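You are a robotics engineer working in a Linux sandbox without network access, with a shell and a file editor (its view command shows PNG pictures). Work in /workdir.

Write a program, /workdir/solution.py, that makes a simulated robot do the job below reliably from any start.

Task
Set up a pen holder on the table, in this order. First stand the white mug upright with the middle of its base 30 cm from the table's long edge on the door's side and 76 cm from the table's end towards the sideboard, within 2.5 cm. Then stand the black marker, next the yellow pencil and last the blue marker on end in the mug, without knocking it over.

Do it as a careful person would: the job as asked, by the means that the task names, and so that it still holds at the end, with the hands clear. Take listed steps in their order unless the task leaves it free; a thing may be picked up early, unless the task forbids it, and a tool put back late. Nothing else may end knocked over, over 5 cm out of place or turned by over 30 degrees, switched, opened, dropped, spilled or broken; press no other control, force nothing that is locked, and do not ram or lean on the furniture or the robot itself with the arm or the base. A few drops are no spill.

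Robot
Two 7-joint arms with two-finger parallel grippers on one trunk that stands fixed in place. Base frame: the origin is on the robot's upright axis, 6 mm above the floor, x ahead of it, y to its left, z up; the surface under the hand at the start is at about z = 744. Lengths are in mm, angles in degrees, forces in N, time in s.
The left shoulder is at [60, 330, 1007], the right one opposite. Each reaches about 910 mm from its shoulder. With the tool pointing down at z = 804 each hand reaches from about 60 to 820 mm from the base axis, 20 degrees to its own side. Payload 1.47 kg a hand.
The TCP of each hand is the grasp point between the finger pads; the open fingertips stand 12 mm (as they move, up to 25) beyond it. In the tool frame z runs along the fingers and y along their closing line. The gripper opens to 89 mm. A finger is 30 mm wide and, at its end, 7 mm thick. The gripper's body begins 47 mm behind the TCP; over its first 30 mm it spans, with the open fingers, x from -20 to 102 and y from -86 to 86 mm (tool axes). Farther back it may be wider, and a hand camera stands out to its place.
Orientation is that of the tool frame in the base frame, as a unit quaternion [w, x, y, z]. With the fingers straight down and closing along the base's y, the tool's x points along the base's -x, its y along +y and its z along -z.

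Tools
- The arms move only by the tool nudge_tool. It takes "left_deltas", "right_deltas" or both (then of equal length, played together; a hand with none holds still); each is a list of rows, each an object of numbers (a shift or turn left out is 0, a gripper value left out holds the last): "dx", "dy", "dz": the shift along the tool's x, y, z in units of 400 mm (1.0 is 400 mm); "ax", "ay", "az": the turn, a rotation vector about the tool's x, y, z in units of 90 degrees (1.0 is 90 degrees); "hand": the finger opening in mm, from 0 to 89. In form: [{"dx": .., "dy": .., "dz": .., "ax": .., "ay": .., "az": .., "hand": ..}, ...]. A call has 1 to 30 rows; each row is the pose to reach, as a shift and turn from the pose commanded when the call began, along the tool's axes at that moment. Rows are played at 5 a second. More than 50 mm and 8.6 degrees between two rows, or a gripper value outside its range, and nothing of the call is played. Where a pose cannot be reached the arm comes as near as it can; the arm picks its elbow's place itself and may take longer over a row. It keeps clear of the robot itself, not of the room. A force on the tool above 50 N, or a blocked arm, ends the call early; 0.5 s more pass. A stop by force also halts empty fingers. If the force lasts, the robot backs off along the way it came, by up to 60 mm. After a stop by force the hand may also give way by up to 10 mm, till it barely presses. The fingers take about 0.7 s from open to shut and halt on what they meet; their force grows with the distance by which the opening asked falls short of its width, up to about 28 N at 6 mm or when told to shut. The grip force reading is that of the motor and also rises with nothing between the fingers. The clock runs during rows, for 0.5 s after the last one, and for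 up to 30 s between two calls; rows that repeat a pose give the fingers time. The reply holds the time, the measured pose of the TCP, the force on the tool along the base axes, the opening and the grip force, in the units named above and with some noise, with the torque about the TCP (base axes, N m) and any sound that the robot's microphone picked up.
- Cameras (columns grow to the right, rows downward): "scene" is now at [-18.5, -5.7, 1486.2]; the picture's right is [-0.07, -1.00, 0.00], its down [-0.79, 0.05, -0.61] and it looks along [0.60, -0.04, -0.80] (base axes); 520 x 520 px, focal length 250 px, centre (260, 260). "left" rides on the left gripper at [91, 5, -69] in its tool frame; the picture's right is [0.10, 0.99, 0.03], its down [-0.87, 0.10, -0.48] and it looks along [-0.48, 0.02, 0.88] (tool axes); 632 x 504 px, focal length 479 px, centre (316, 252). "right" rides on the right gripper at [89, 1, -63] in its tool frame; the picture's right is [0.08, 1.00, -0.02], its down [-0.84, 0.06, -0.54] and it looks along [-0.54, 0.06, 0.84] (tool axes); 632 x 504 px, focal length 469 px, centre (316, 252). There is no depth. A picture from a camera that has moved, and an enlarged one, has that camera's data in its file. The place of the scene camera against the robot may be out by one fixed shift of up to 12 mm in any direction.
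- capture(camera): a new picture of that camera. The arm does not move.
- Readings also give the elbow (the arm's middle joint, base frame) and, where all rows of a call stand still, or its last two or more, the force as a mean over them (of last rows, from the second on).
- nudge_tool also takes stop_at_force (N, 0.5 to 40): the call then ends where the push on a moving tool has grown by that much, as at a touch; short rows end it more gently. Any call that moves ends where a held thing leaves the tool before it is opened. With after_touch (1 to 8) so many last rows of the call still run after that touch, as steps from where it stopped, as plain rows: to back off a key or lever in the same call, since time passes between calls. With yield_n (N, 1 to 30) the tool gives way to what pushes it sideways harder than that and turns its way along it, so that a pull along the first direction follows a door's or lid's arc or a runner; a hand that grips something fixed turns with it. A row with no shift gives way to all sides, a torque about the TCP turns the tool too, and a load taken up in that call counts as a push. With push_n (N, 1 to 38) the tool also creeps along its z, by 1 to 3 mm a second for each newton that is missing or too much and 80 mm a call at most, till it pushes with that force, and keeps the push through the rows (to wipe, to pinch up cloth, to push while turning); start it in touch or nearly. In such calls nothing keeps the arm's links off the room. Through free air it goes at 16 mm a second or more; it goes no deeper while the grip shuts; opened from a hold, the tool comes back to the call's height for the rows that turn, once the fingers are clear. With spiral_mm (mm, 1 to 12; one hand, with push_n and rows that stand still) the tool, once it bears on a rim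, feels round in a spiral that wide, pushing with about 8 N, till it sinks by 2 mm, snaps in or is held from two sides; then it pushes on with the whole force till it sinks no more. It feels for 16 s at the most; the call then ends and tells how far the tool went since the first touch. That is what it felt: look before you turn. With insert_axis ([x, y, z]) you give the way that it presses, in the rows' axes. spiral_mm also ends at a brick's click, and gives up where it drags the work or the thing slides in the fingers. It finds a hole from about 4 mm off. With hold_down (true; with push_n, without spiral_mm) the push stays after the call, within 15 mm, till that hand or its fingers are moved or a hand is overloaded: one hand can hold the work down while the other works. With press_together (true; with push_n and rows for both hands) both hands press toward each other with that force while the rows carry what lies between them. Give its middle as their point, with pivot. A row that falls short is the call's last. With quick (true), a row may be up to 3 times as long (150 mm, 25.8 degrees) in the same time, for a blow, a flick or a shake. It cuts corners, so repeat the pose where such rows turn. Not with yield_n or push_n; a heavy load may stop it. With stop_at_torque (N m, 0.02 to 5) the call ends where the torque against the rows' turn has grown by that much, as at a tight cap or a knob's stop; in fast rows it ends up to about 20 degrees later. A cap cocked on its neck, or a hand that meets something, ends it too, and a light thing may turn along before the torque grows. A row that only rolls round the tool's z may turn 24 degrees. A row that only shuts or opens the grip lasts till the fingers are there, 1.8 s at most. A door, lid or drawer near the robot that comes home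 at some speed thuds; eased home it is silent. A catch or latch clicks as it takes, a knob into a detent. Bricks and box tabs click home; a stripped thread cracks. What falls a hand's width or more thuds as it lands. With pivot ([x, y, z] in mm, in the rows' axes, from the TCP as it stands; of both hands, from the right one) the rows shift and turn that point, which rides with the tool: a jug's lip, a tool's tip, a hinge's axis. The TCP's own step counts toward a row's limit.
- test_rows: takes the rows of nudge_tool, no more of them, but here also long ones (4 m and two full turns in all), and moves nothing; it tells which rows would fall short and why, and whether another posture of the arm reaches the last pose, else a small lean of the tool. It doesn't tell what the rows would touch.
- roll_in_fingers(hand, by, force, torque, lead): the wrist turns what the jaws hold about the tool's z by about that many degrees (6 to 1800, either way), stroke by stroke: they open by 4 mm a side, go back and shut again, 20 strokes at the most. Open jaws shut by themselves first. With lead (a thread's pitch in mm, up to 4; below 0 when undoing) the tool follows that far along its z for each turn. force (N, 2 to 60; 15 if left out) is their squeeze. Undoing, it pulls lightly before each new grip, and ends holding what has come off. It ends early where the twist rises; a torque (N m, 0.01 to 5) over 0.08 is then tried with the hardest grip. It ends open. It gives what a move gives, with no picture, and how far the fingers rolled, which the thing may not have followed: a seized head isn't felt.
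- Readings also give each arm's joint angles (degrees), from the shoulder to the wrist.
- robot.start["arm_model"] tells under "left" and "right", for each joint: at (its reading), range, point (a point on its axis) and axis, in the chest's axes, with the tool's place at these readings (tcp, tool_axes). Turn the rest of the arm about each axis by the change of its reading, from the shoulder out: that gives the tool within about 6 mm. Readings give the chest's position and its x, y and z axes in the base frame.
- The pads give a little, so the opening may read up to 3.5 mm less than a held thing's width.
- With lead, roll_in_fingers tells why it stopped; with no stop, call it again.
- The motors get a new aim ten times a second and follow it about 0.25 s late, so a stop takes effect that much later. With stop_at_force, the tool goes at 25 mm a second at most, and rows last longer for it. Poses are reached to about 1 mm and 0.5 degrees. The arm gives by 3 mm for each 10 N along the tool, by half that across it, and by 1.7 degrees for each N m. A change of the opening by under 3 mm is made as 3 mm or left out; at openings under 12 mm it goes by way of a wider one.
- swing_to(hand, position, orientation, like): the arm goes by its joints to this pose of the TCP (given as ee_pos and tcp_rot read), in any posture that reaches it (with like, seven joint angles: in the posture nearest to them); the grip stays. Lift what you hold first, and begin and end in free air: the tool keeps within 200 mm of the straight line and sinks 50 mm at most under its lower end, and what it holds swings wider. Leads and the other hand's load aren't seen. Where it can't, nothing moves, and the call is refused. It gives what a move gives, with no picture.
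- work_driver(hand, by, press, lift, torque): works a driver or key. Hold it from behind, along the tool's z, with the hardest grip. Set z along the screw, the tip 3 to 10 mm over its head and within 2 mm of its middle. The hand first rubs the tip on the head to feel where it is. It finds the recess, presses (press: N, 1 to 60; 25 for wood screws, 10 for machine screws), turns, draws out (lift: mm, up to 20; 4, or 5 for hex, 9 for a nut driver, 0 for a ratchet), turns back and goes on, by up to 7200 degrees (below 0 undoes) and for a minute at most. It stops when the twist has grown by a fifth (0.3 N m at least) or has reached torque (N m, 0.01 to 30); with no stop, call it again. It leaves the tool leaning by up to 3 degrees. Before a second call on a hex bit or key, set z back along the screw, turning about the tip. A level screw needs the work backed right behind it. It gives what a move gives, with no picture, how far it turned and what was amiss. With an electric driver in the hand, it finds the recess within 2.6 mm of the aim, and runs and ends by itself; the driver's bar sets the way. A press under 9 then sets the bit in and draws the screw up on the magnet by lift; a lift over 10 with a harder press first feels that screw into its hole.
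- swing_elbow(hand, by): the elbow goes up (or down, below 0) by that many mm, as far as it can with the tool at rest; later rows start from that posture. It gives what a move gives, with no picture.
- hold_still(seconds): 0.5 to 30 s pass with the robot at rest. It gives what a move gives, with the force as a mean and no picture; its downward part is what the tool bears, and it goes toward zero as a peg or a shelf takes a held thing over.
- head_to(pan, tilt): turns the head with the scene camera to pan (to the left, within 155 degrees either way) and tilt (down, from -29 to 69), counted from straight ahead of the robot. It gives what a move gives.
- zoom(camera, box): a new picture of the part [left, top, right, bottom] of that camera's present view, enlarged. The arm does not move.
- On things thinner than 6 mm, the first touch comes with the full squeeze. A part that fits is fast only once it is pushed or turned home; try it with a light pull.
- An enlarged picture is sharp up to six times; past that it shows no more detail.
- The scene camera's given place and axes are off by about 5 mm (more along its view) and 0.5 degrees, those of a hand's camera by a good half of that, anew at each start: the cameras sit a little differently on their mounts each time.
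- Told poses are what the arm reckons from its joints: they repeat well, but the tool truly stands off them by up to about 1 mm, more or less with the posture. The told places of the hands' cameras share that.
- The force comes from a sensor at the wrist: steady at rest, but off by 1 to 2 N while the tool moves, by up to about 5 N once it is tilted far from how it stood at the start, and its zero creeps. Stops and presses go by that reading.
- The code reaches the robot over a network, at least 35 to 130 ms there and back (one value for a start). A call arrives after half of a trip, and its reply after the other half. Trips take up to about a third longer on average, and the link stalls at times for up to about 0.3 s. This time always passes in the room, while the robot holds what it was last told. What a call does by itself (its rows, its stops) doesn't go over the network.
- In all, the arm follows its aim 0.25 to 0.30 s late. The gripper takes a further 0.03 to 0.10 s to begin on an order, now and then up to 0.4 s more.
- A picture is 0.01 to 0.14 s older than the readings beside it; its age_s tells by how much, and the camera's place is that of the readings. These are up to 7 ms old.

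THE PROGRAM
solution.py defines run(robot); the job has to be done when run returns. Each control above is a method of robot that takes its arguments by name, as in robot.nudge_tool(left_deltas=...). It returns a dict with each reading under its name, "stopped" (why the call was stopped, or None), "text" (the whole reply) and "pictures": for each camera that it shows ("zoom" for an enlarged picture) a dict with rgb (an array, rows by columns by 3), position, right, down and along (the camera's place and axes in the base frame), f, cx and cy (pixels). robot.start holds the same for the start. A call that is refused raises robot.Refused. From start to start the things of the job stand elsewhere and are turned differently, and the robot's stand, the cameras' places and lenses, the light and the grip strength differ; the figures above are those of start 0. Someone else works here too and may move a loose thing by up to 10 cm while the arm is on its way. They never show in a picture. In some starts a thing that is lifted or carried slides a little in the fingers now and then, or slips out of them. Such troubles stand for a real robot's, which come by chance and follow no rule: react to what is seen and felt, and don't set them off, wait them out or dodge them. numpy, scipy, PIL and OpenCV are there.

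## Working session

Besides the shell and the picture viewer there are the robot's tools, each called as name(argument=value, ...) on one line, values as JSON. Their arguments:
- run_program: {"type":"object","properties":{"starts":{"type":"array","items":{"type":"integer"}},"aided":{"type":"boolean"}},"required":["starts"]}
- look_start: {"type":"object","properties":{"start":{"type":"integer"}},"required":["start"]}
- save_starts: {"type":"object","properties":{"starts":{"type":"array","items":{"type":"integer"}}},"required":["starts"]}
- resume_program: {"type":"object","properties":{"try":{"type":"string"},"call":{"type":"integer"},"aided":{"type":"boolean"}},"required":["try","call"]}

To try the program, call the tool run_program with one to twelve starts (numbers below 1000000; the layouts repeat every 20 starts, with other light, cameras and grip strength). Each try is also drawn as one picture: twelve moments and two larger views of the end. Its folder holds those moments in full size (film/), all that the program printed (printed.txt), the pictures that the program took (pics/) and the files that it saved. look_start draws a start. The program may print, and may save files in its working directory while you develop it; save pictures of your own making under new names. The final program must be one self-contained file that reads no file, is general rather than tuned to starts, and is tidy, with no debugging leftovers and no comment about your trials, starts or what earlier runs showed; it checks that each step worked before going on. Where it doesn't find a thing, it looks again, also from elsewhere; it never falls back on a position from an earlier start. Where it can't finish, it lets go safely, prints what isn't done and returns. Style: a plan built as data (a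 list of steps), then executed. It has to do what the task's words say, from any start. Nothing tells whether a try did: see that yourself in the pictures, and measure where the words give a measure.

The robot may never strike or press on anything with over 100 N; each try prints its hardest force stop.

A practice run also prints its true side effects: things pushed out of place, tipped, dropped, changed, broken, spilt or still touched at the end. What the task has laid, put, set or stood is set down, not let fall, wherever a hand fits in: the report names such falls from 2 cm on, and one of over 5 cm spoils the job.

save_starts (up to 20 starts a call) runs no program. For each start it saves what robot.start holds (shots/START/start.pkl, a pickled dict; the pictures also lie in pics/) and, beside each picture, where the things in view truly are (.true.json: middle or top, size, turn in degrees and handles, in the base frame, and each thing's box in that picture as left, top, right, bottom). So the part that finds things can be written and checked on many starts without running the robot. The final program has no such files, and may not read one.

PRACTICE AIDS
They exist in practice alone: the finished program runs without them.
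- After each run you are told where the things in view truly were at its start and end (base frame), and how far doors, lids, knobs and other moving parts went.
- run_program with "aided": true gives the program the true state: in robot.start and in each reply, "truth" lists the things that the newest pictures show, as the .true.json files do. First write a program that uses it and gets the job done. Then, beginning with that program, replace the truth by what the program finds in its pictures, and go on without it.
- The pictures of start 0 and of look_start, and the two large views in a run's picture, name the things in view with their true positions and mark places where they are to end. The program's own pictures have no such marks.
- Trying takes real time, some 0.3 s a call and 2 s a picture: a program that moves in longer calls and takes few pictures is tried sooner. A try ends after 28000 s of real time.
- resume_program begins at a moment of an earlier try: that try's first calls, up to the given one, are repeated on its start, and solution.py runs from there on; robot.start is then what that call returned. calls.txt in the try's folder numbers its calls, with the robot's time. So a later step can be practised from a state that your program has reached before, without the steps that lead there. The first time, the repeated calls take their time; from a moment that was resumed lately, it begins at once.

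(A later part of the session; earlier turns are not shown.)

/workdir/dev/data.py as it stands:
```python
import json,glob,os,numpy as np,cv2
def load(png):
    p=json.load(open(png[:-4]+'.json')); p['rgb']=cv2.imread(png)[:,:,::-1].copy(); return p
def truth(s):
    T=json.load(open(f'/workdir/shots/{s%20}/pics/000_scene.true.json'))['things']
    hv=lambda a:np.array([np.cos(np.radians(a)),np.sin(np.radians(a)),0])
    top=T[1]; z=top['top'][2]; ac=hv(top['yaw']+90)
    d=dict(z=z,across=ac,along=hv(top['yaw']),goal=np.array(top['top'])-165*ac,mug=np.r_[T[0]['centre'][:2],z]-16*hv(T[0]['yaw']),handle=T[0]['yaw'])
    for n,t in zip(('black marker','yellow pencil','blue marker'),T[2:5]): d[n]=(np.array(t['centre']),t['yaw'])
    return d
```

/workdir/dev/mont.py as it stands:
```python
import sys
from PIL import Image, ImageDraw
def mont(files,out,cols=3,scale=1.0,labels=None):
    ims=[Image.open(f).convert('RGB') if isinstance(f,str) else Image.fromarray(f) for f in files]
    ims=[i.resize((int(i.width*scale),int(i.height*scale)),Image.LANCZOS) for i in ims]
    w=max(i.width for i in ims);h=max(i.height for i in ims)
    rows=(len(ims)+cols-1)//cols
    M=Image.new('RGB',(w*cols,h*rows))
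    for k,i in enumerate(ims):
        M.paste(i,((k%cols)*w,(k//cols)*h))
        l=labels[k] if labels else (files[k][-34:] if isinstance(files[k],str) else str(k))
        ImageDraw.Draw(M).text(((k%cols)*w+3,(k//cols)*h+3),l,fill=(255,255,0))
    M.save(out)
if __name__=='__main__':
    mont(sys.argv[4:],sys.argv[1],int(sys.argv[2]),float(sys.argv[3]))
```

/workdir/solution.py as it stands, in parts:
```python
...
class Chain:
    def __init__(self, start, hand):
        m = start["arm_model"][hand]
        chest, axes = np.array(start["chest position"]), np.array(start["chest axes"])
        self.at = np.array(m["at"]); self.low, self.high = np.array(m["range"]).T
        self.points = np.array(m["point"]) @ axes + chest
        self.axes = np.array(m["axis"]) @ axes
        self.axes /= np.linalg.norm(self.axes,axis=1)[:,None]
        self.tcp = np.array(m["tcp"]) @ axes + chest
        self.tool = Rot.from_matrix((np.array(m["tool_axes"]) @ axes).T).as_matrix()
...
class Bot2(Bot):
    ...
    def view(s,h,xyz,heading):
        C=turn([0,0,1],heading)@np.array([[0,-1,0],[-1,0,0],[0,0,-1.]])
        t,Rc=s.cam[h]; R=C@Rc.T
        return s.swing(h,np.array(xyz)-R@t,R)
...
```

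View /workdir/dev/m1.png

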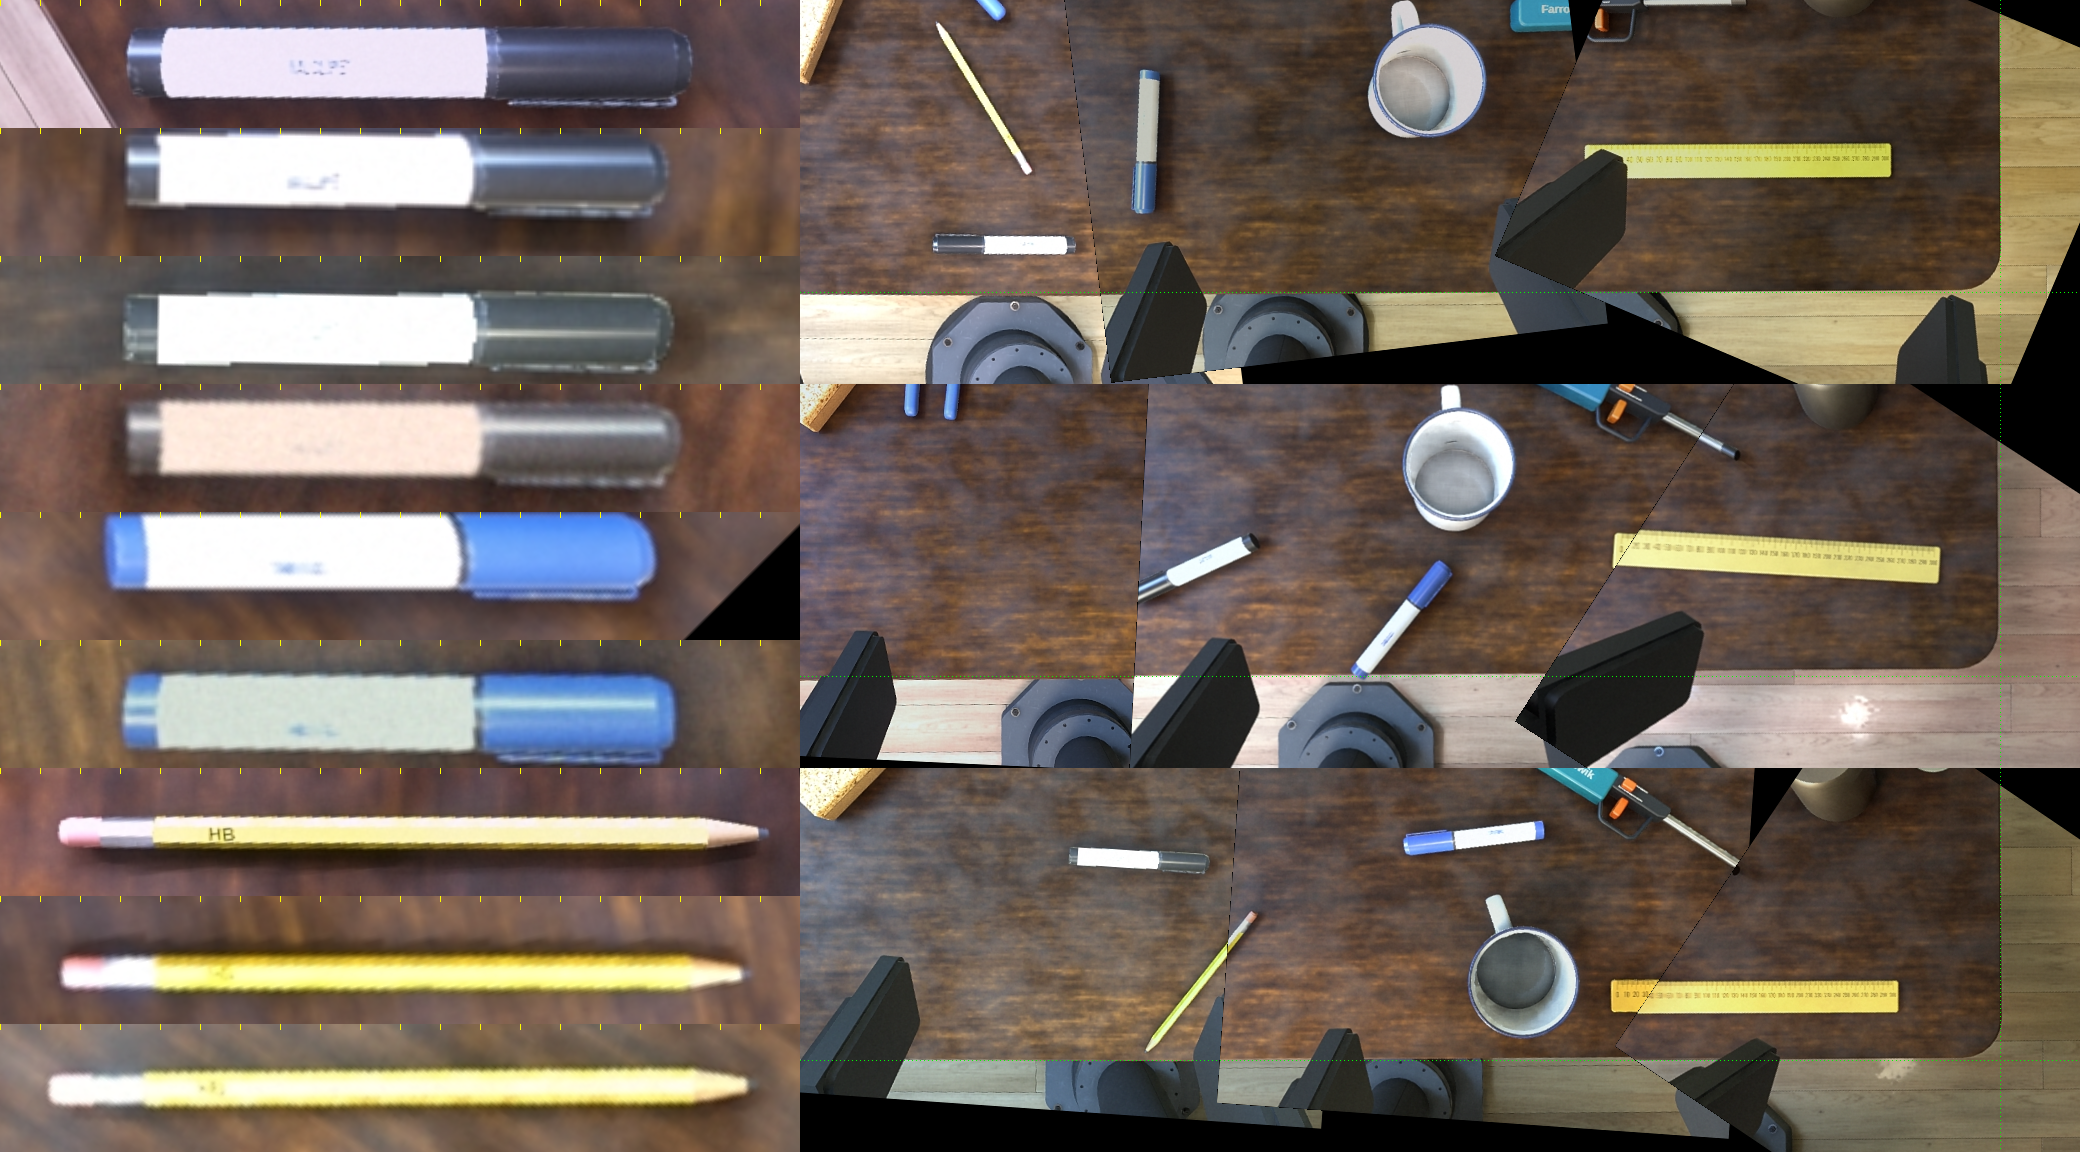

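```bash
mkdir -p /workdir/parts && cd /workdir/parts && cat > 0_head.py <<'E'
"""Set up a pen holder: stand the mug on its place, then stand three pens in it.

The robot stands at the table's long edge on the door's side, with the sideboard to its right.
Lengths are in mm and angles in degrees; places are in the base frame unless said otherwise.
"""
from dataclasses import dataclass, field
from itertools import product
from typing import Callable

import cv2
import numpy as np
from scipy import ndimage
from scipy.spatial.transform import Rotation

# ---------------------------------------------------------------- the job and its things

FROM_EDGE = 300.0
FROM_END = 760.0
TABLE_HEIGHT_ABOUT = 748.0
TABLE_HEIGHT_SPREAD = 25.0

MUG_HEIGHT = 80.0
MUG_FLOOR = 4.0
MUG_INNER = 39.0
MUG_OUTER = 43.0
HANDLE_REACH = 75.0


@dataclass(frozen=True)
class Pen:
    """Its head is the cap or the point; offsets count from its middle towards the head."""
    name: str
    colour: str
    length: float
    radius: float
    light_part: tuple


BLACK_MARKER = Pen("black marker", "black", 135.0, 8.7, (-59.0, 20.0))
PENCIL = Pen("yellow pencil", "yellow", 172.0, 3.7, (-86.0, 82.0))
BLUE_MARKER = Pen("blue marker", "blue", 135.0, 8.7, (-59.0, 20.0))
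PENS = (BLACK_MARKER, PENCIL, BLUE_MARKER)


@dataclass
class PenPose:
    middle: np.ndarray
    to_head: np.ndarray


# ---------------------------------------------------------------- geometry

UP = np.array([0.0, 0.0, 1.0])


def norm(vector):
    return np.linalg.norm(vector, axis=-1)


def unit(vector):
    return vector / norm(vector)[..., None]


def level(azimuth):
    """The level unit vector(s) at this angle from straight ahead."""
    angle = np.radians(azimuth)
    return np.stack([np.cos(angle), np.sin(angle), np.zeros_like(angle)], axis=-1)


def azimuth_of(vector):
    return np.degrees(np.arctan2(vector[1], vector[0]))


def at_height(point, z):
    return np.array([point[0], point[1], z], float)


def turn(axis, angle):
    return cv2.Rodrigues(np.asarray(axis, float) * np.radians(angle))[0]


def grid(origin, row_axis, rows, column_axis, columns):
    """A flat lattice of points, as an array of rows by columns by 3."""
    return (origin + np.multiply.outer(rows, row_axis)[:, None]
            + np.multiply.outer(columns, column_axis)[None])


def robust_fit(terms, values, tolerance):
    """Linear least squares that shrugs off outliers; gives the weights and the residuals."""
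    residuals = values - np.median(values)
    for slack in (4, 3, 2, 1, 1, 1):
        trust = 1 / (1 + (residuals / (slack * tolerance)) ** 2)
        weights = np.linalg.lstsq(terms * trust[:, None], values * trust, rcond=None)[0]
        residuals = values - terms @ weights
    return weights, residuals


E
cat > 1_vision.py <<'E'
# ---------------------------------------------------------------- seeing

# Weights on the logarithms of red, green and blue. Differences of these between two spots
# hardly depend on the exposure or on the colour of the light.
LIGHTNESS = np.array([0.5, 0.5, 0.0], np.float32)
PALENESS = np.array([0.0, 0.7, 0.3], np.float32)
BLUENESS = np.array([-1.0, 0.0, 1.0], np.float32)
YELLOWNESS = np.array([0.0, 1.0, -1.0], np.float32)


class View:
    """A picture with its camera. What it does not show reads as NaN."""

    def __init__(self, picture):
        self.image = np.log(cv2.GaussianBlur(picture["rgb"].astype(np.float32), (0, 0), 0.6) + 12)
        self.position = np.array(picture["position"], float)
        self.axes = np.array([picture[name] for name in ("right", "down", "along")], float)
        self.focal = picture["f"]
        self.centre = np.array([picture["cx"], picture["cy"]]) - 0.5

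    def pixels(self, points):
        seen = (points - self.position) @ self.axes.T
        return self.centre + self.focal * seen[..., :2] / np.maximum(seen[..., 2:], 1.0)

    def hide(self, corners):
        """Blanks what lies behind the convex body with these corners."""
        outline = cv2.convexHull(np.clip(self.pixels(corners), -9999, 9999).astype(np.int32))
        cover = cv2.fillConvexPoly(np.zeros(self.image.shape[:2], np.uint8), outline, 1)
        self.image[cover > 0] = np.nan

    def colours(self, lattice):
        return cv2.remap(self.image, self.pixels(lattice).astype(np.float32), None,
                         cv2.INTER_LINEAR, borderValue=(np.nan,) * 3)


def evidence(contrast, full):
    """Maps a contrast to 0..1, where `full` or more counts as 1 and the unseen as 0."""
    return np.clip(np.nan_to_num(contrast) / full, 0, 1)


def rise(values, span, axis=-1):
    """By how much the values grow from `span` samples before to `span` samples after."""
    kernel = np.zeros(2 * span + 1)
    kernel[[0, -1]] = -1, 1
    return np.nan_to_num(ndimage.correlate1d(values, kernel, axis=axis, mode="nearest"))


def edge_support(views, origin, outward, offsets, stations):
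    """For each offset along `outward`: the length over which dark wood gives way to light floor."""
    lattice = grid(origin, outward, offsets, np.cross(UP, outward), stations)
    votes = [evidence(rise(view.colours(lattice) @ PALENESS, 2, axis=0) - 0.08, 0.2) for view in views]
    votes = ndimage.uniform_filter1d(np.max(votes, axis=0), 3, axis=0)
    return votes.sum(axis=1) * (stations[1] - stations[0])


def find_table_corner(views, table_z):
    """Where the near edge meets the right end, and the direction across the table; or None."""
    origin = np.array([400.0, 0.0, table_z])
    offsets = np.arange(-180.0, 180.0, 2.0)
    lines = []
    for azimuth in np.arange(-15, 15.1, 0.25):
        support = edge_support(views, origin, -level(azimuth), offsets, np.arange(-500.0, 900.0, 6.0))
        lines.append((support.max(), azimuth, offsets[support.argmax()]))
    length, azimuth, offset = max(lines)
    if length < 400:
        return None
    across, along = level(azimuth), level(azimuth - 90)
    on_edge = origin - offset * across
    offsets = np.arange(450.0, 1100.0, 2.0)
    support = edge_support(views, on_edge, along, offsets, np.arange(50.0, 290.0, 3.0))
    if support.max() < 110:
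        return None
    return on_edge + offsets[support.argmax()] * along, across


def light_bars(view, centre, reach, pen):
    """The likeliest middles and azimuths of bars that have the size of the pen's light part."""
    step = 2.0
    length = round((pen.light_part[1] - pen.light_part[0]) / step)
    inner, outer = int(0.5 * pen.radius / step), round((pen.radius + 4.5) / step)
    along_bar = np.r_[np.full(6, -0.3 / 6), np.zeros(2), np.full(length, 1 / length),
                      np.zeros(2), np.full(6, -0.3 / 6)]
    span = np.arange(-reach - pen.length / 2, reach + pen.length / 2, step)
    flat = view.colours(grid(centre, level(90), span, level(0), span)) @ LIGHTNESS
    pivot = (-span[0] / step,) * 2
    bars = []
    for azimuth in range(0, 180, 3):
        shade = cv2.warpAffine(flat, cv2.getRotationMatrix2D(pivot, azimuth, 1), flat.shape,
                               borderValue=np.nan)
        ridge = (np.minimum(np.roll(shade, inner, 0), np.roll(shade, -inner, 0))
                 - np.fmax(np.roll(shade, outer, 0), np.roll(shade, -outer, 0)))
        score = cv2.filter2D(evidence(ridge, 0.45), -1, along_bar[None])
        for _ in range(3):
            row, column = np.unravel_index(score.argmax(), score.shape)
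            middle = centre + span[row] * level(azimuth + 90) + span[column] * level(azimuth)
            bars.append((score[row, column], middle, azimuth))
            cv2.circle(score, (int(column), int(row)), 10, 0, -1)
    distinct = []
    for score, middle, azimuth in sorted(bars, key=lambda bar: -bar[0]):
        if score > 0.45 and all(norm(middle - other) > 16 for other, _ in distinct):
            distinct.append((middle, azimuth))
    return distinct[:6]


def fit_bar_axis(view, middle, azimuth, pen):
    """Centres the axis between the bar's sides; also gives the share of it that has such sides."""
    half = 0.42 * (pen.light_part[1] - pen.light_part[0])
    stations, offsets = np.linspace(-half, half, 30), np.arange(-15.0, 15.1, 0.25)
    for _ in range(2):
        shade = view.colours(grid(middle, level(azimuth), stations, level(azimuth + 90), offsets))
        slope = rise(np.exp(shade @ LIGHTNESS), 4)
        right = offsets[np.argmax(slope * (abs(offsets + pen.radius) < 5), axis=1)]
        left = offsets[np.argmin(slope * (abs(offsets - pen.radius) < 5), axis=1)]
        (shift, skew), residuals = robust_fit(np.c_[np.ones(30), stations], (left + right) / 2, 0.5)
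        middle = middle + shift * level(azimuth + 90)
        azimuth += np.degrees(np.arctan(skew))
    sound = (abs(residuals) < 1.3) & (abs(left - right - 2 * pen.radius) < 2.8 + 0.15 * pen.radius)
    return middle, level(azimuth), sound.mean()


def crest(view, middle, direction, pen):
    """The point of the pen's skin beside `middle` that faces the camera."""
    to_camera = view.position - middle
    return middle + pen.radius * unit(to_camera - (to_camera @ direction) * direction)


def fit_bar_ends(view, middle, direction, pen):
    """Centres the bar between its two ends; gives None if these are not both seen."""
    half = (pen.light_part[1] - pen.light_part[0]) / 2
    stations = np.arange(-half - 25, half + 25, 0.5)
    line = grid(crest(view, middle, direction, pen), UP, [0.0], direction, stations)
    slope = np.minimum(rise(view.colours(line)[0] @ LIGHTNESS, 4), 0.6)
    slope = ndimage.uniform_filter1d(slope, 7)
    misfit = abs(stations[None] - stations[:, None] - 2 * half) / (2 * half)
    score = slope[:, None] - slope[None] - 2 * misfit - 9 * (misfit > 0.09)
    first, last = np.unravel_index(score.argmax(), score.shape)
    if min(slope[first], -slope[last]) < 0.1:
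        return None
    return middle + direction * (stations[first] + stations[last]) / 2


def cross_section(view, middle, direction, start, end, offsets):
    """The colours across a bar, averaged along it from `start` to `end`."""
    lattice = grid(middle, direction, np.linspace(start, end, 24), np.cross(UP, direction), offsets)
    return np.ma.masked_invalid(view.colours(lattice)).mean(axis=0).filled(np.nan)


def read_marker(view, middle, direction, pen):
    """The colour of the cap beside a white barrel, and the direction in which it lies."""
    half = (pen.light_part[1] - pen.light_part[0]) / 2
    offsets = np.arange(-16.0, 16.1, 1.0)
    core = abs(offsets) <= 7
    barrel = cross_section(view, middle, direction, -30, 30, offsets)[core].mean(axis=0)
    ends = []
    for way in (direction, -direction):
        section = cross_section(view, middle, way, half + 17, half + 41, offsets)
        cap = section[core].mean(axis=0)
        flanks = np.array([section[:4].mean(axis=0), section[-4:].mean(axis=0)])
        shading = abs((section[core][None] - flanks[:, None]) @ LIGHTNESS).mean(axis=1)
        stands_out = np.fmin.reduce(shading + 2 * (cap - flanks) @ BLUENESS)
        ends.append((np.nan_to_num(stands_out), (cap - barrel) @ BLUENESS, way))
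    (bare, _, _), (capped, blueness, way) = sorted(ends, key=lambda end: end[0])
    DEBUG.append(("cap", bare, capped, blueness))
    if capped < max(0.16, bare + 0.1):
        return None, way
    return ("blue" if blueness > 0.45 else "black"), way


def read_pencil(view, middle, direction, pen):
    """The colour of a thin bar against its ferrule, and the direction of its point."""
    skin = crest(view, middle, direction, pen)
    body, ahead, behind = (cross_section(view, skin, direction, start, end, [0.0])[0] @ YELLOWNESS
                           for start, end in ((-50, 50), (63, 73), (-73, -63)))
    DEBUG.append(("pencil", body, ahead, behind))
    yellow = body - min(ahead, behind) > 0.12
    return ("yellow" if yellow else None), (direction if ahead > behind else -direction)


def find_pen(view, pen, around, reach):
    """The pose of this pen where it lies on the table within `reach` of `around`; or None."""
    read = read_pencil if pen is PENCIL else read_marker
    for middle, azimuth in light_bars(view, around + pen.radius * UP, reach, pen):
        middle, direction, soundness = fit_bar_axis(view, middle, azimuth, pen)
        DEBUG.append(("bar", middle.round(), soundness))
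        middle = fit_bar_ends(view, middle, direction, pen) if soundness > 0.7 else None
        if middle is not None:
            colour, to_head = read(view, middle, direction, pen)
            if colour == pen.colour:
                return PenPose(middle - np.mean(pen.light_part) * to_head, to_head)
    return None


def fit_rim(view, centre):
    """Fits a circle to the inner edge of the mug's blue rim: its centre, radius and seen share."""
    rays, radii = level(np.arange(0, 360, 4)), np.arange(MUG_INNER - 9, MUG_INNER + 9, 0.25)
    for _ in range(3):
        slope = rise(view.colours(centre + rays[:, None] * radii[:, None]) @ LIGHTNESS, 4)
        seen = slope.min(axis=1) < -0.12
        if seen.sum() < 20:
            return centre, 0.0, 0.0
        edge = radii[slope.argmin(axis=1)][seen]
        (radius, *shift), residuals = robust_fit(np.c_[np.ones(len(edge)), rays[seen, :2]], edge, 0.5)
        centre = centre + np.r_[shift, 0]
    return centre, radius, np.sum(abs(residuals) < 1.2) / len(rays)


def find_mug(view, around, reach):
    """The middle of the base of the upright mug within `reach` of `around`; or None."""
    step = 1.5
    span = np.arange(-reach - MUG_OUTER, reach + MUG_OUTER, step)
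    lattice = grid(around + (MUG_HEIGHT - 2) * UP, level(0), span, level(90), span)
    flat = view.colours(lattice)
    flat = np.dstack([-flat @ LIGHTNESS, 2 * flat @ BLUENESS])
    score = np.zeros(flat.shape[:2])
    for ray in level(np.arange(0, 360, 15))[:, :2]:
        rim, wall = (np.roll(flat, tuple(-np.round(ray * radius / step).astype(int)), (0, 1))
                     for radius in (MUG_INNER + 2, MUG_INNER - 3))
        score += evidence((rim - wall).min(axis=2), 0.4) / 24
    centre, radius, share = fit_rim(view, lattice[np.unravel_index(score.argmax(), score.shape)])
    DEBUG.append(("mug", score.max(), radius, share))
    if score.max() < 0.4 or share < 0.45 or abs(radius - MUG_INNER) > 3.5:
        return None
    return at_height(centre, around[2])


def find_handle(view, mug):
    """The azimuth of the mug's handle in a view from above."""
    azimuths = np.arange(0, 360, 3)
    radii = np.linspace(MUG_OUTER + 10, HANDLE_REACH - 7, 10)
    lattice = mug + 0.8 * MUG_HEIGHT * UP + level(azimuths)[:, None] * radii[:, None]
    shade = np.nan_to_num(view.colours(lattice) @ PALENESS).min(axis=1)
    return float(azimuths[ndimage.uniform_filter1d(shade, 3, mode="wrap").argmax()])


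E
cd ../dev && cat > build.sh <<'E'
#!/bin/bash
# build.sh [tail]: final program has DEBUG lines stripped; a dev build keeps them and appends the tail
cd /workdir
(cat parts/*.py; echo; echo "DEBUG=[]") > dev/sol.py
if [ -n "$1" ]; then cat dev/sol.py "$@" > solution.py; else cat parts/*.py | grep -v 'DEBUG\.append' > solution.py; fi
E
chmod +x build.sh; cp ../solution.py exp_pencil.py; ./build.sh /dev/null; cat > t3.py <<'E'
from data import *
from sol import *
import time
np.set_printoptions(precision=2,suppress=True)
st={}
t0=time.time();n=0
for s in range(20):
    t=truth(s)
    fs=[f'../shots/{s}/pics/000_{c}.png' for c in('left','right')]
    if s<10:
        fs+=[f'../runs/004_start{s}/pics/{f}.png' for f in('005_right','012_right','010_left','007_zoom','008_zoom')]
        r=find_table_corner([View(load(f)) for f in fs[2:5]],t['z'])
        print(s,'goal err',r and (r[0]+300*r[1]+760*np.cross(UP,r[1])-t['goal']))
    for f in fs:
        v=View(load(f)); kind='zoom' if 'zoom' in f else 'hand'
        d=v.axes.T@np.r_[(np.array(v.image.shape[1::-1])/2-v.centre)/v.focal,1]; c=v.position+d*(t['z']-v.position[2])/d[2]
        inview=lambda P:np.isfinite(v.colours(np.array([P]))).all()
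        for pen in PENS:
            DEBUG.clear(); r=find_pen(v,pen,c,330); m,y=t[pen.name]; n+=1
            vis=inview([m+level(y)*pen.length*k for k in(-.53,.53)])
            if r is None:
                if vis: print('MISS',f,pen.name,m,DEBUG)
            else:
                e=r.middle-m; a=(azimuth_of(r.to_head)-y+180)%360-180
                if norm(e)>(30 if kind=='zoom' else 12) or abs(a)>4: print('BAD',f,pen.name,e,a,DEBUG[-2:])
                else: st.setdefault((kind,pen.name),[]).append(np.r_[e@level(y),e@level(y+90),a,DEBUG[-2][2],DEBUG[-1][1:]])
        DEBUG.clear(); r=find_mug(v,c,350); vis=inview(t['mug']+80*UP+43*level(np.arange(0,360,45)))
        if r is None:
            if vis: print('MISS mug',f,DEBUG)
            else: st.setdefault((kind,'nomug'),[]).append(np.r_[DEBUG[-1][1:]])
        elif norm(r-t['mug'])>30: print('BAD mug',f,DEBUG)
        else: st.setdefault((kind,'mug'),[]).append(np.r_[(r-t['mug'])[:2],DEBUG[-1][1:],(find_handle(v,r)-t['handle']+180)%360-180])
print((time.time()-t0)/n)
for k,v in sorted(st.items()): print(k,len(v),'min',np.min(v,0),'med',np.median(v,0),'max',np.max(v,0))
E
python3 t3.py 2>&1 | sed 's/np.float[0-9]*//g;s/array//g' | sed -E 's/([0-9]\.[0-9]{2})[0-9]+/\1/g' | cut -c1-260
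```

```text
0 goal err [5.93 0.55 0.  ]
MISS ../runs/004_start0/pics/012_right.png blue marker [ 363. -284.  753.] [('bar', ([ 372., -265.,  753.]), (1.0)), ('cap', (-0.09), (-0.01), (0.15)), ('bar', ([ 369., -281.,  753.]), (0.86)), ('cap', (-0.09), (-0.01), (0.15)), ('bar', ([ 376., -245.,  753.])
1 goal err [0.07 2.55 0.  ]
MISS ../shots/1/pics/000_right.png blue marker [556. -24. 756.] [('bar', ([580., -30., 756.]), (0.33)), ('bar', ([ 344., -417.,  756.]), (0.03)), ('bar', ([ 346., -388.,  756.]), (0.56)), ('bar', ([ 342., -437.,  756.]), (0.13)), ('bar', ([ 629., -587.,  756.]
MISS mug ../shots/1/pics/000_right.png [('mug', (0.42), (43.61), (0.52))]
MISS mug ../runs/004_start1/pics/012_right.png [('mug', (0.42), (43.42), (0.74))]
2 goal err [-0.39  5.58  0.  ]
MISS ../runs/004_start2/pics/007_zoom.png yellow pencil [793. 251. 757.] [('bar', ([798., 249., 758.]), (0.56)), ('bar', ([777., 247., 758.]), (0.56)), ('bar', ([740., 296., 758.]), (0.53)), ('bar', ([694., 294., 758.]), (0.56)), ('bar', ([722., 295., 758.]), 
3 goal err [ 2.42 -1.45  0.  ]
MISS mug ../runs/004_start3/pics/012_right.png [('mug', (0.35), (42.53), (0.65))]
4 goal err [-0.48 -0.1   0.  ]
MISS mug ../runs/004_start4/pics/012_right.png [('mug', (0.29), (38.46), (0.24))]
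MISS mug ../runs/004_start4/pics/008_zoom.png [('mug', (0.40), (36.43), (0.32))]
5 goal err [ 2.23 -7.65  0.  ]
MISS mug ../shots/5/pics/000_right.png [('mug', (0.35), (42.65), (0.84))]
MISS ../runs/004_start5/pics/012_right.png blue marker [ 446. -366.  762.] [('bar', ([412., -82., 762.]), (1.0)), ('cap', (-0.91), (0.58), (0.03)), ('bar', ([ 459., -322.,  762.]), (0.83)), ('bar', ([408., -99., 762.]), (0.93)), ('cap', (-0.93), (0.56), (0.03)
MISS mug ../runs/004_start5/pics/012_right.png [('mug', (0.39), (43.61), (0.68))]
MISS mug ../runs/004_start5/pics/008_zoom.png [('mug', (0.37), (42.04), (0.78))]
6 goal err [ 2.3  -0.17  0.  ]
MISS ../shots/6/pics/000_right.png blue marker [ 598. -181.  764.] [('bar', ([ 613., -402.,  764.]), (0.0)), ('bar', ([ 602., -203.,  764.]), (0.4)), ('bar', ([ 592., -151.,  764.]), (0.13)), ('bar', ([869.,  96., 764.]), (0.1)), ('bar', ([865.,  75., 764.]), 
MISS mug ../shots/6/pics/000_right.png [('mug', (0.39), (41.86), (0.82))]
MISS mug ../runs/004_start6/pics/012_right.png [('mug', (0.34), (41.81), (0.95))]
BAD ../runs/004_start6/pics/010_left.png yellow pencil [-6.1   5.85 -0.3 ] 179.29 [('bar', ([435.,  82., 759.]), (1.0)), ('pencil', (0.37), (0.19), (0.21))]
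MISS ../runs/004_start6/pics/007_zoom.png black marker [554. 152. 764.] [('bar', ([562., 173., 764.]), (0.1)), ('bar', ([734., 332., 764.]), (0.86)), ('bar', ([563., 154., 764.]), (0.03)), ('bar', ([563., 131., 764.]), (0.03)), ('bar', ([809., 374., 764.]), (0
MISS ../runs/004_start6/pics/008_zoom.png blue marker [ 598. -181.  764.] [('bar', ([ 620., -412.,  764.]), (0.0)), ('bar', ([ 609., -213.,  764.]), (0.2)), ('bar', ([ 932., -574.,  764.]), (0.0)), ('bar', ([ 600., -162.,  764.]), (0.03)), ('bar', ([ 797., -63
MISS mug ../runs/004_start6/pics/008_zoom.png [('mug', (0.37), (42.31), (0.86))]
7 goal err [-0.19 -4.06  0.  ]
MISS mug ../runs/004_start7/pics/012_right.png [('mug', (0.29), (37.49), (0.15))]
MISS ../runs/004_start7/pics/010_left.png yellow pencil [539. 311. 747.] [('bar', ([538., 313., 748.]), (1.0)), ('pencil', (0.12), (0.01), (0.10)), ('bar', ([550., 294., 748.]), (0.93)), ('pencil', (0.12), (0.01), (0.10)), ('bar', ([523., 336., 748.]), (0.9)),
MISS mug ../runs/004_start7/pics/008_zoom.png [('mug', (0.33), (42.06), (0.93))]
8 goal err [1.71 1.83 0.  ]
BAD ../runs/004_start8/pics/012_right.png black marker [ -98.28 -197.42   -0.3 ] 80.11 [('bar', ([513.,  17., 767.]), (1.0)), ('cap', (0.15), (0.74), (0.35))]
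MISS ../runs/004_start8/pics/007_zoom.png blue marker [514.  40. 767.] [('bar', ([595., 221., 767.]), (1.0)), ('cap', (-0.15), (0.76), (0.05)), ('bar', ([517.,  13., 767.]), (0.66)), ('bar', ([510.,  60., 767.]), (0.4)), ('bar', ([742., -49., 767.]), (0.56)), 
9 goal err [-2.   -0.15  0.  ]
MISS ../shots/9/pics/000_left.png black marker [546.   0. 756.] [('bar', ([ 472., -208.,  755.]), (1.0)), ('cap', (0.0), (2.57), (0.74)), ('bar', ([758., 268., 755.]), (0.93)), ('bar', ([542., -26., 755.]), (0.06)), ('bar', ([732., 251., 755.]), (0.7)), ('bar'
MISS mug ../shots/9/pics/000_right.png [('mug', (0.44), (42.53), (0.7))]
MISS mug ../runs/004_start9/pics/012_right.png [('mug', (0.41), (42.96), (0.72))]
MISS mug ../runs/004_start9/pics/008_zoom.png [('mug', (0.38), (42.80), (0.94))]
MISS ../shots/11/pics/000_right.png black marker [472.  52. 756.] [('bar', ([475.,  83., 756.]), (1.0)), ('bar', ([ 490., -149.,  756.]), (1.0)), ('cap', (0.00), (1.80), (0.78)), ('bar', ([717., 184., 756.]), (0.0)), ('bar', ([479., -95., 756.]), (0.8)), ('bar
MISS mug ../shots/13/pics/000_right.png [('mug', (0.38), (41.71), (0.87))]
MISS ../shots/14/pics/000_right.png black marker [778. 145. 762.] [('bar', ([ 449., -258.,  762.]), (1.0)), ('cap', (-0.32), (2.94), (0.92)), ('bar', ([ 770., -562.,  762.]), (0.46)), ('bar', ([ 442., -232.,  762.]), (0.86)), ('cap', (-0.32), (3.01), (0.92)), 
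MISS ../shots/16/pics/000_left.png black marker [742.  89. 751.] [('bar', ([506., -89., 751.]), (1.0)), ('cap', (-0.18), (1.76), (0.72)), ('bar', ([519., -40., 751.]), (0.43)), ('bar', ([740., 110., 751.]), (0.0)), ('bar', ([736., 321., 751.]), (0.0)), ('bar',
MISS ../shots/16/pics/000_right.png black marker [742.  89. 751.] [('bar', ([511., -87., 751.]), (1.0)), ('cap', (-0.23), (1.99), (0.71)), ('bar', ([522., -52., 751.]), (0.56)), ('bar', ([516., -69., 751.]), (0.83)), ('cap', (-0.24), (2.02), (0.71)), ('bar', (
MISS mug ../shots/16/pics/000_right.png [('mug', (0.37), (41.76), (0.84))]
MISS mug ../shots/18/pics/000_right.png [('mug', (0.38), (41.66), (0.74))]
MISS ../shots/19/pics/000_left.png black marker [541. 286. 756.] [('bar', ([528., 273., 756.]), (1.0)), ('bar', ([ 722., -323.,  756.]), (0.13)), ('bar', ([ 699., -320.,  756.]), (0.06)), ('bar', ([ 462., -136.,  756.]), (1.0)), ('cap', (-0.04), (2.39), (0.81)
0.37
('hand', 'black marker') 30 min [-7.27 -5.33 -1.    0.97 -0.91  0.2  -0.06] med [-1.23  0.94 -0.16  1.   -0.04  0.9   0.14] max [5.33 5.87 0.59 1.   0.24 1.87 0.25]
('hand', 'blue marker') 37 min [-10.27  -3.07  -0.71   0.93  -0.42   1.52   0.52] med [-2.02  2.39 -0.19  1.   -0.02  2.26  0.77] max [4.21 7.94 1.27 1.   0.2  3.   0.94]
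('hand', 'mug') 13 min [-6.02 -2.93  0.4  41.09  0.59 -1.  ] med [ 0.77  1.25  0.42 41.95  0.83  2.  ] max [  4.58   4.41   0.51  42.29   0.97 138.  ]
('hand', 'nomug') 43 min [0.2 0.  0. ] med [ 0.27 39.16  0.17] max [ 0.41 47.    0.34]
('hand', 'yellow pencil') 28 min [-7.44 -5.31 -0.89  0.73  0.18 -0.   -0.07] med [-0.18  0.45 -0.16  1.    0.45  0.12  0.08] max [10.91  5.42  0.33  1.    0.71  0.62  0.51]
('zoom', 'black marker') 8 min [-9.13 -2.12 -0.41  1.   -0.16  0.69 -0.06] med [-2.4   3.53 -0.1   1.   -0.13  0.96  0.1 ] max [15.57  7.23  0.69  1.    0.14  1.31  0.17]
('zoom', 'blue marker') 9 min [-7.09 -9.13 -0.53  0.93 -0.53  2.08  0.76] med [-2.06  4.29 -0.28  1.   -0.14  2.44  0.83] max [10.13  9.14  0.45  1.    0.49  3.03  0.95]
('zoom', 'mug') 5 min [ -0.48  -6.9    0.41  41.84   0.64 127.  ] med [  2.23  -3.35   0.44  42.05   0.78 135.  ] max [  9.69  -0.25   0.47  42.37   0.84 161.  ]
('zoom', 'nomug') 10 min [ 0.23 34.9   0.13] med [ 0.33 37.89  0.26] max [ 0.39 39.66  0.34]
('zoom', 'yellow pencil') 10 min [-7.22 -7.69 -0.97  0.73  0.59  0.01 -0.06] med [-1.43  1.7  -0.    1.    0.74  0.67  0.07] max [ 9.13 17.31  0.34  1.    0.88  0.77  0.66]
```

```bash
cd /workdir/dev && cat >> data.py <<'E'
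def show(v,c,az,a,b,st):
    from sol import grid,level
    im=v.colours(grid(np.array(c,float),level(az-90),np.arange(-b,b,st),level(az),np.arange(-a,a,st)))
    return np.clip(np.exp(np.nan_to_num(im))-12,0,255).astype('u1')
E
cat > t4.py <<'E'
from data import *
from sol import *
from mont import mont
ims=[]
for s,f in [(4,'012_right'),(7,'012_right'),(6,'012_right'),(4,'008_zoom'),(7,'008_zoom')]:
    t=truth(s); im=show(View(load(f'../runs/004_start{s}/pics/{f}.png')),t['mug']+78*UP,-90,60,60,1/3); im[178:182,::30]=(255,0,0); ims.append(im)
for s,f,n in [(2,'007_zoom','yellow pencil'),(6,'007_zoom','black marker'),(6,'010_left','yellow pencil'),(8,'012_right','blue marker'),(0,'012_right','blue marker')]:
    t=truth(s); ims.append(show(View(load(f'../runs/004_start{s}/pics/{f}.png')),t[n][0],t[n][1],108,60,.6))
mont(ims,'m1.png',5)
E
python3 t4.py
```

```text
(no output)
```

View /workdir/dev/m1.png

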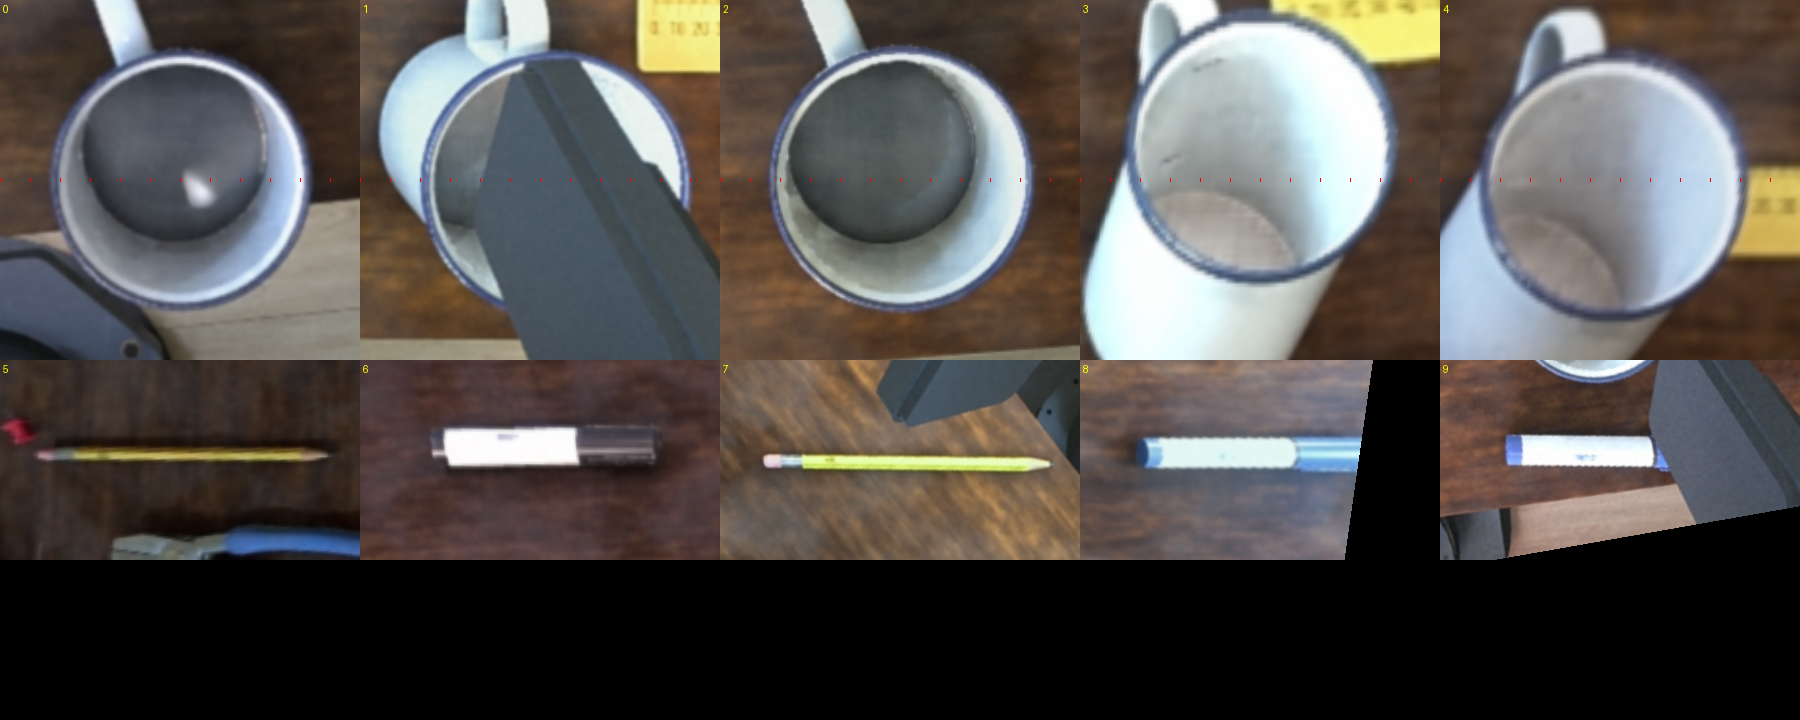

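```bash
cd /workdir && cat > dev/ed.py <<'E'
def sub(path,*pairs):
    s=open('/workdir/'+path).read()
    for a,b in zip(pairs[::2],pairs[1::2]):
        assert s.count(a)==1,(s.count(a),a)
        s=s.replace(a,b)
    open('/workdir/'+path,'w').write(s)
def redef(path,start,end,new):
    s=open('/workdir/'+path).read()
    assert s.count(start)==1,(s.count(start),start)
    a=s.index(start); b=s.index(end,a+1) if end else len(s)
    open('/workdir/'+path,'w').write(s[:a]+new+s[b:])
E
cd dev; python3 - <<'E'
from ed import *
P='parts/1_vision.py'
redef(P,'def fit_bar_axis','def fit_bar_ends','''def facing(view, middle, direction):
    """The unit vector across a bar that points most nearly at the camera."""
    to_camera = view.position - middle
    return unit(to_camera - (to_camera @ direction) * direction)


def fit_bar_axis(view, middle, azimuth, pen):
    """Centres the axis between the bar's sides; also gives the share of it that has such sides."""
    half = 0.42 * (pen.light_part[1] - pen.light_part[0])
    stations, offsets = np.linspace(-half, half, 30), np.arange(-15.0, 15.1, 0.25)
    for _ in range(2):
        across = level(azimuth + 90) / facing(view, middle, level(azimuth))[2]
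        shade = view.colours(grid(middle, level(azimuth), stations, across, offsets))
        slope = rise(np.exp(shade @ LIGHTNESS), 4)
        right = offsets[np.argmax(slope * (abs(offsets + pen.radius) < 5), axis=1)]
        left = offsets[np.argmin(slope * (abs(offsets - pen.radius) < 5), axis=1)]
        (shift, skew), residuals = robust_fit(np.c_[np.ones(30), stations], (left + right) / 2, 0.5)
        middle = middle + shift * across
        azimuth = azimuth_of(level(azimuth) + skew * across)
    sound = (abs(residuals) < 1.3) & (abs(left - right - 2 * pen.radius + 0.5) < 4.3)
    return middle, level(azimuth), sound.mean()


''')
sub(P,'line = grid(crest(view, middle, direction, pen), UP, [0.0], direction, stations)\n    slope = np.minimum(rise(view.colours(line)[0] @ LIGHTNESS, 4), 0.6)',
 'skin = middle + pen.radius * facing(view, middle, direction)\n    line = grid(skin, UP, [0.0], direction, stations)\n    slope = np.clip(rise(view.colours(line)[0] @ LIGHTNESS, 4), -0.6, 0.6)',
 'round((pen.radius + 4.5) / step)','round((1.25 * pen.radius + 4) / step)')
redef(P,'def read_marker','def fit_rim','''def read_marker(view, middle, direction, pen):
    """How well the cap beside a white barrel has this marker's colour, and where it lies."""
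    half = (pen.light_part[1] - pen.light_part[0]) / 2
    offsets = np.arange(-16.0, 16.1, 1.0)
    core = abs(offsets) <= 7
    barrel = cross_section(view, middle, direction, -30, 30, offsets)[core].mean(axis=0)
    ends = []
    for way in (direction, -direction):
        section = cross_section(view, middle, way, half + 17, half + 41, offsets)
        cap = section[core]
        flanks = np.array([section[:4].mean(axis=0), section[-4:].mean(axis=0)])
        shading = abs((cap[None] - flanks[:, None]) @ LIGHTNESS).mean(axis=1)
        stands_out = np.fmin.reduce(shading + 2 * (cap.mean(axis=0) - flanks) @ BLUENESS)
        blueness = np.sort((cap - barrel) @ BLUENESS)[-7:].mean()
        ends.append((np.nan_to_num(stands_out), blueness, way))
    (bare, _, _), (capped, blueness, way) = sorted(ends, key=lambda end: end[0])
    DEBUG.append(("cap", bare, capped, blueness))
    if capped < max(0.15, bare + 0.1):
        return 0.0, way
    return (blueness - 0.38 if pen.colour == "blue" else 0.5 - blueness), way


def read_pencil(view, middle, direction, pen):
    """How yellow a thin bar is against its ferrule, and where its point lies."""
    skin = middle + pen.radius * facing(view, middle, direction)
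    body = cross_section(view, skin, direction, -50, 50, [-1.5, 1.5]).mean(axis=0) @ YELLOWNESS
    ends = []
    for way in (direction, -direction):
        neck = cross_section(view, skin, way, 62, 70, [-1.5, 1.5]).mean(axis=0) @ YELLOWNESS
        bluntness = cross_section(view, skin, way, 76, 82, [-2.5, 2.5]).mean(axis=0) @ LIGHTNESS
        ends.append((neck - bluntness, neck, way))
    (_, ferrule, _), (_, neck, way) = sorted(ends, key=lambda end: end[0])
    DEBUG.append(("pencil", body, body - min(ferrule, neck), abs(ends[0][0] - ends[1][0])))
    return body - min(ferrule, neck) - 0.05, way


def find_pen(view, pen, around, reach):
    """The pose of this pen where it lies on the table within `reach` of `around`; or None."""
    read = read_pencil if pen is PENCIL else read_marker
    best, best_match = None, 0.0
    for middle, azimuth in light_bars(view, around + pen.radius * UP, reach, pen):
        middle, direction, soundness = fit_bar_axis(view, middle, azimuth, pen)
        DEBUG.append(("bar", middle.round(), soundness))
        middle = fit_bar_ends(view, middle, direction, pen) if soundness > 0.7 else None
        if middle is not None:
            match, to_head = read(view, middle, direction, pen)
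            if match > best_match:
                best = PenPose(middle - np.mean(pen.light_part) * to_head, to_head)
                best_match = match + 0.05
                DEBUG.append(("best", soundness, *DEBUG[-1][1:]))
    return best


''')
sub(P,'''    lattice = grid(middle, direction, np.linspace(start, end, 24), np.cross(UP, direction), offsets)
''','''    across = np.cross(facing(view, middle, direction), direction)
    lattice = grid(middle, direction, np.linspace(start, end, 24), across, offsets)
''','np.arange(MUG_INNER - 9, MUG_INNER + 9, 0.25)','np.arange(MUG_LIP - 6, MUG_LIP + 6, 0.25)',
'(MUG_INNER + 2, MUG_INNER - 3)','(MUG_LIP + 1.5, MUG_LIP - 3)','abs(radius - MUG_INNER) > 3.5','abs(radius - MUG_LIP) > 3',
'(MUG_HEIGHT - 2) * UP','MUG_HEIGHT * UP','step = 1.5','step = 1.0')
sub('parts/0_head.py','MUG_OUTER =','MUG_LIP = 41.5\nMUG_OUTER =')
sub('dev/t3.py','DEBUG[-2][2],DEBUG[-1][1:]',"[d for d in DEBUG if d[0]=='best'][-1][1:]")
E
./build.sh /dev/null; cat > clean.sh <<'E'
sed 's/np.float[0-9]*//g;s/array//g' | sed -E 's/([0-9]\.[0-9]{2})[0-9]+/\1/g' | cut -c1-${1:-200}
E
chmod +x clean.sh; python3 t3.py 2>&1 | grep -v goal | ./clean.sh
```

```text
BAD ../runs/004_start0/pics/012_right.png yellow pencil [ 6.91 -0.71 -0.3 ] 179.86 [('bar', ([438., -25., 748.]), (0.53)), ('bar', ([561., -27., 748.]), (0.5))]
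MISS ../runs/004_start0/pics/012_right.png blue marker [ 363. -284.  753.] [('bar', ([ 372., -265.,  753.]), (1.0)), ('cap', (-0.09), (-0.01), (0.15)), ('bar', ([ 369., -281.,  753.]), (0.9)), ('cap',
MISS mug ../runs/004_start4/pics/012_right.png [('mug', (0.35), (40.79), (0.88))]
BAD ../runs/004_start4/pics/010_left.png black marker [-37.95 -20.41  -0.3 ] -179.86 [('cap', (-0.01), (2.04), (0.80)), ('bar', ([503., 102., 756.]), (0.76))]
MISS ../runs/004_start5/pics/012_right.png blue marker [ 446. -366.  762.] [('bar', ([412., -82., 762.]), (1.0)), ('cap', (-0.99), (0.61), (0.10)), ('bar', ([ 459., -322.,  762.]), (0.83)), ('bar', ([
BAD ../shots/7/pics/000_right.png yellow pencil [ 111.04 -737.5     0.7 ] -31.13 [('pencil', (0.04), (0.17), (0.32)), ('best', (0.76), (0.04), (0.17), (0.32))]
MISS mug ../runs/004_start7/pics/012_right.png [('mug', (0.37), (41.81), (0.6))]
BAD ../runs/004_start8/pics/012_right.png black marker [ -98.29 -197.42   -0.3 ] 80.09 [('bar', ([516.,  -3., 767.]), (0.9)), ('cap', (0.15), (0.73), (0.48))]
MISS ../shots/11/pics/000_right.png black marker [472.  52. 756.] [('bar', ([475.,  83., 756.]), (1.0)), ('bar', ([ 490., -149.,  756.]), (1.0)), ('cap', (-0.03), (2.12), (0.82)), ('bar', ([717., 184.
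MISS ../shots/14/pics/000_right.png black marker [778. 145. 762.] [('bar', ([ 449., -258.,  762.]), (1.0)), ('cap', (-0.29), (3.15), (1.01)), ('bar', ([ 770., -562.,  762.]), (0.46)), ('bar', ([ 442.,
MISS ../shots/16/pics/000_right.png black marker [742.  89. 751.] [('bar', ([511., -87., 751.]), (1.0)), ('cap', (-0.25), (2.20), (0.91)), ('bar', ([522., -52., 751.]), (0.73)), ('bar', ([516., -69., 
MISS ../shots/19/pics/000_left.png black marker [541. 286. 756.] [('bar', ([528., 272., 756.]), (1.0)), ('bar', ([ 722., -327.,  756.]), (0.36)), ('bar', ([ 699., -326.,  756.]), (0.46)), ('bar', ([ 4
0.75
('hand', 'black marker') 31 min [-7.27 -6.09 -1.09  1.   -0.99  0.19 -0.01] med [-1.24  0.89 -0.18  1.   -0.03  0.93  0.22] max [5.33 5.88 0.6  1.   0.21 1.41 0.35]
('hand', 'blue marker') 40 min [-10.27  -3.07  -0.79   0.97  -0.43   0.75   0.49] med [-1.96  2.36 -0.16  1.   -0.04  2.39  0.86] max [4.21 7.92 1.19 1.   0.25 3.16 1.01]
('hand', 'mug') 25 min [  -7.59   -6.57    0.55   40.8     0.6  -110.  ] med [ 0.64  0.85  0.69 41.72  0.82  2.  ] max [  4.82   5.29   0.95  43.33   0.97 172.  ]
('hand', 'nomug') 43 min [0.21 0.   0.  ] med [ 0.27 41.13  0.19] max [ 0.46 46.33  0.34]
('hand', 'yellow pencil') 29 min [-7.44 -5.3  -0.86  0.83  0.19  0.15  0.27] med [ 0.08  0.45 -0.15  1.    0.48  0.45  0.71] max [9.15 5.44 0.77 1.   0.73 0.67 1.08]
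('zoom', 'black marker') 11 min [ -9.13 -10.79  -0.39   1.    -0.15   0.68  -0.02] med [ 0.21  3.16 -0.07  1.   -0.01  1.12  0.12] max [15.32  8.66  0.77  1.    0.09  1.31  0.31]
('zoom', 'blue marker') 11 min [-9.79 -9.15 -0.52  0.93 -0.58  2.37  0.78] med [-2.17  1.86 -0.23  1.    0.03  2.53  0.86] max [10.13  9.1   0.4   1.    0.51  3.23  1.04]
('zoom', 'mug') 10 min [ -7.53  -6.13   0.57  41.68   0.64 115.  ] med [  0.79  -0.25   0.67  41.97   0.86 130.  ] max [ 14.     3.12   0.84  42.68   0.94 164.  ]
('zoom', 'nomug') 10 min [ 0.22 37.34  0.21] med [ 0.32 39.49  0.29] max [ 0.38 42.81  0.36]
('zoom', 'yellow pencil') 11 min [-14.19  -7.72  -1.02   0.9    0.56   0.55   0.16] med [-1.23  2.01 -0.05  1.    0.66  0.58  0.8 ] max [ 9.13 17.34  0.31  1.    0.78  0.78  1.09]
```

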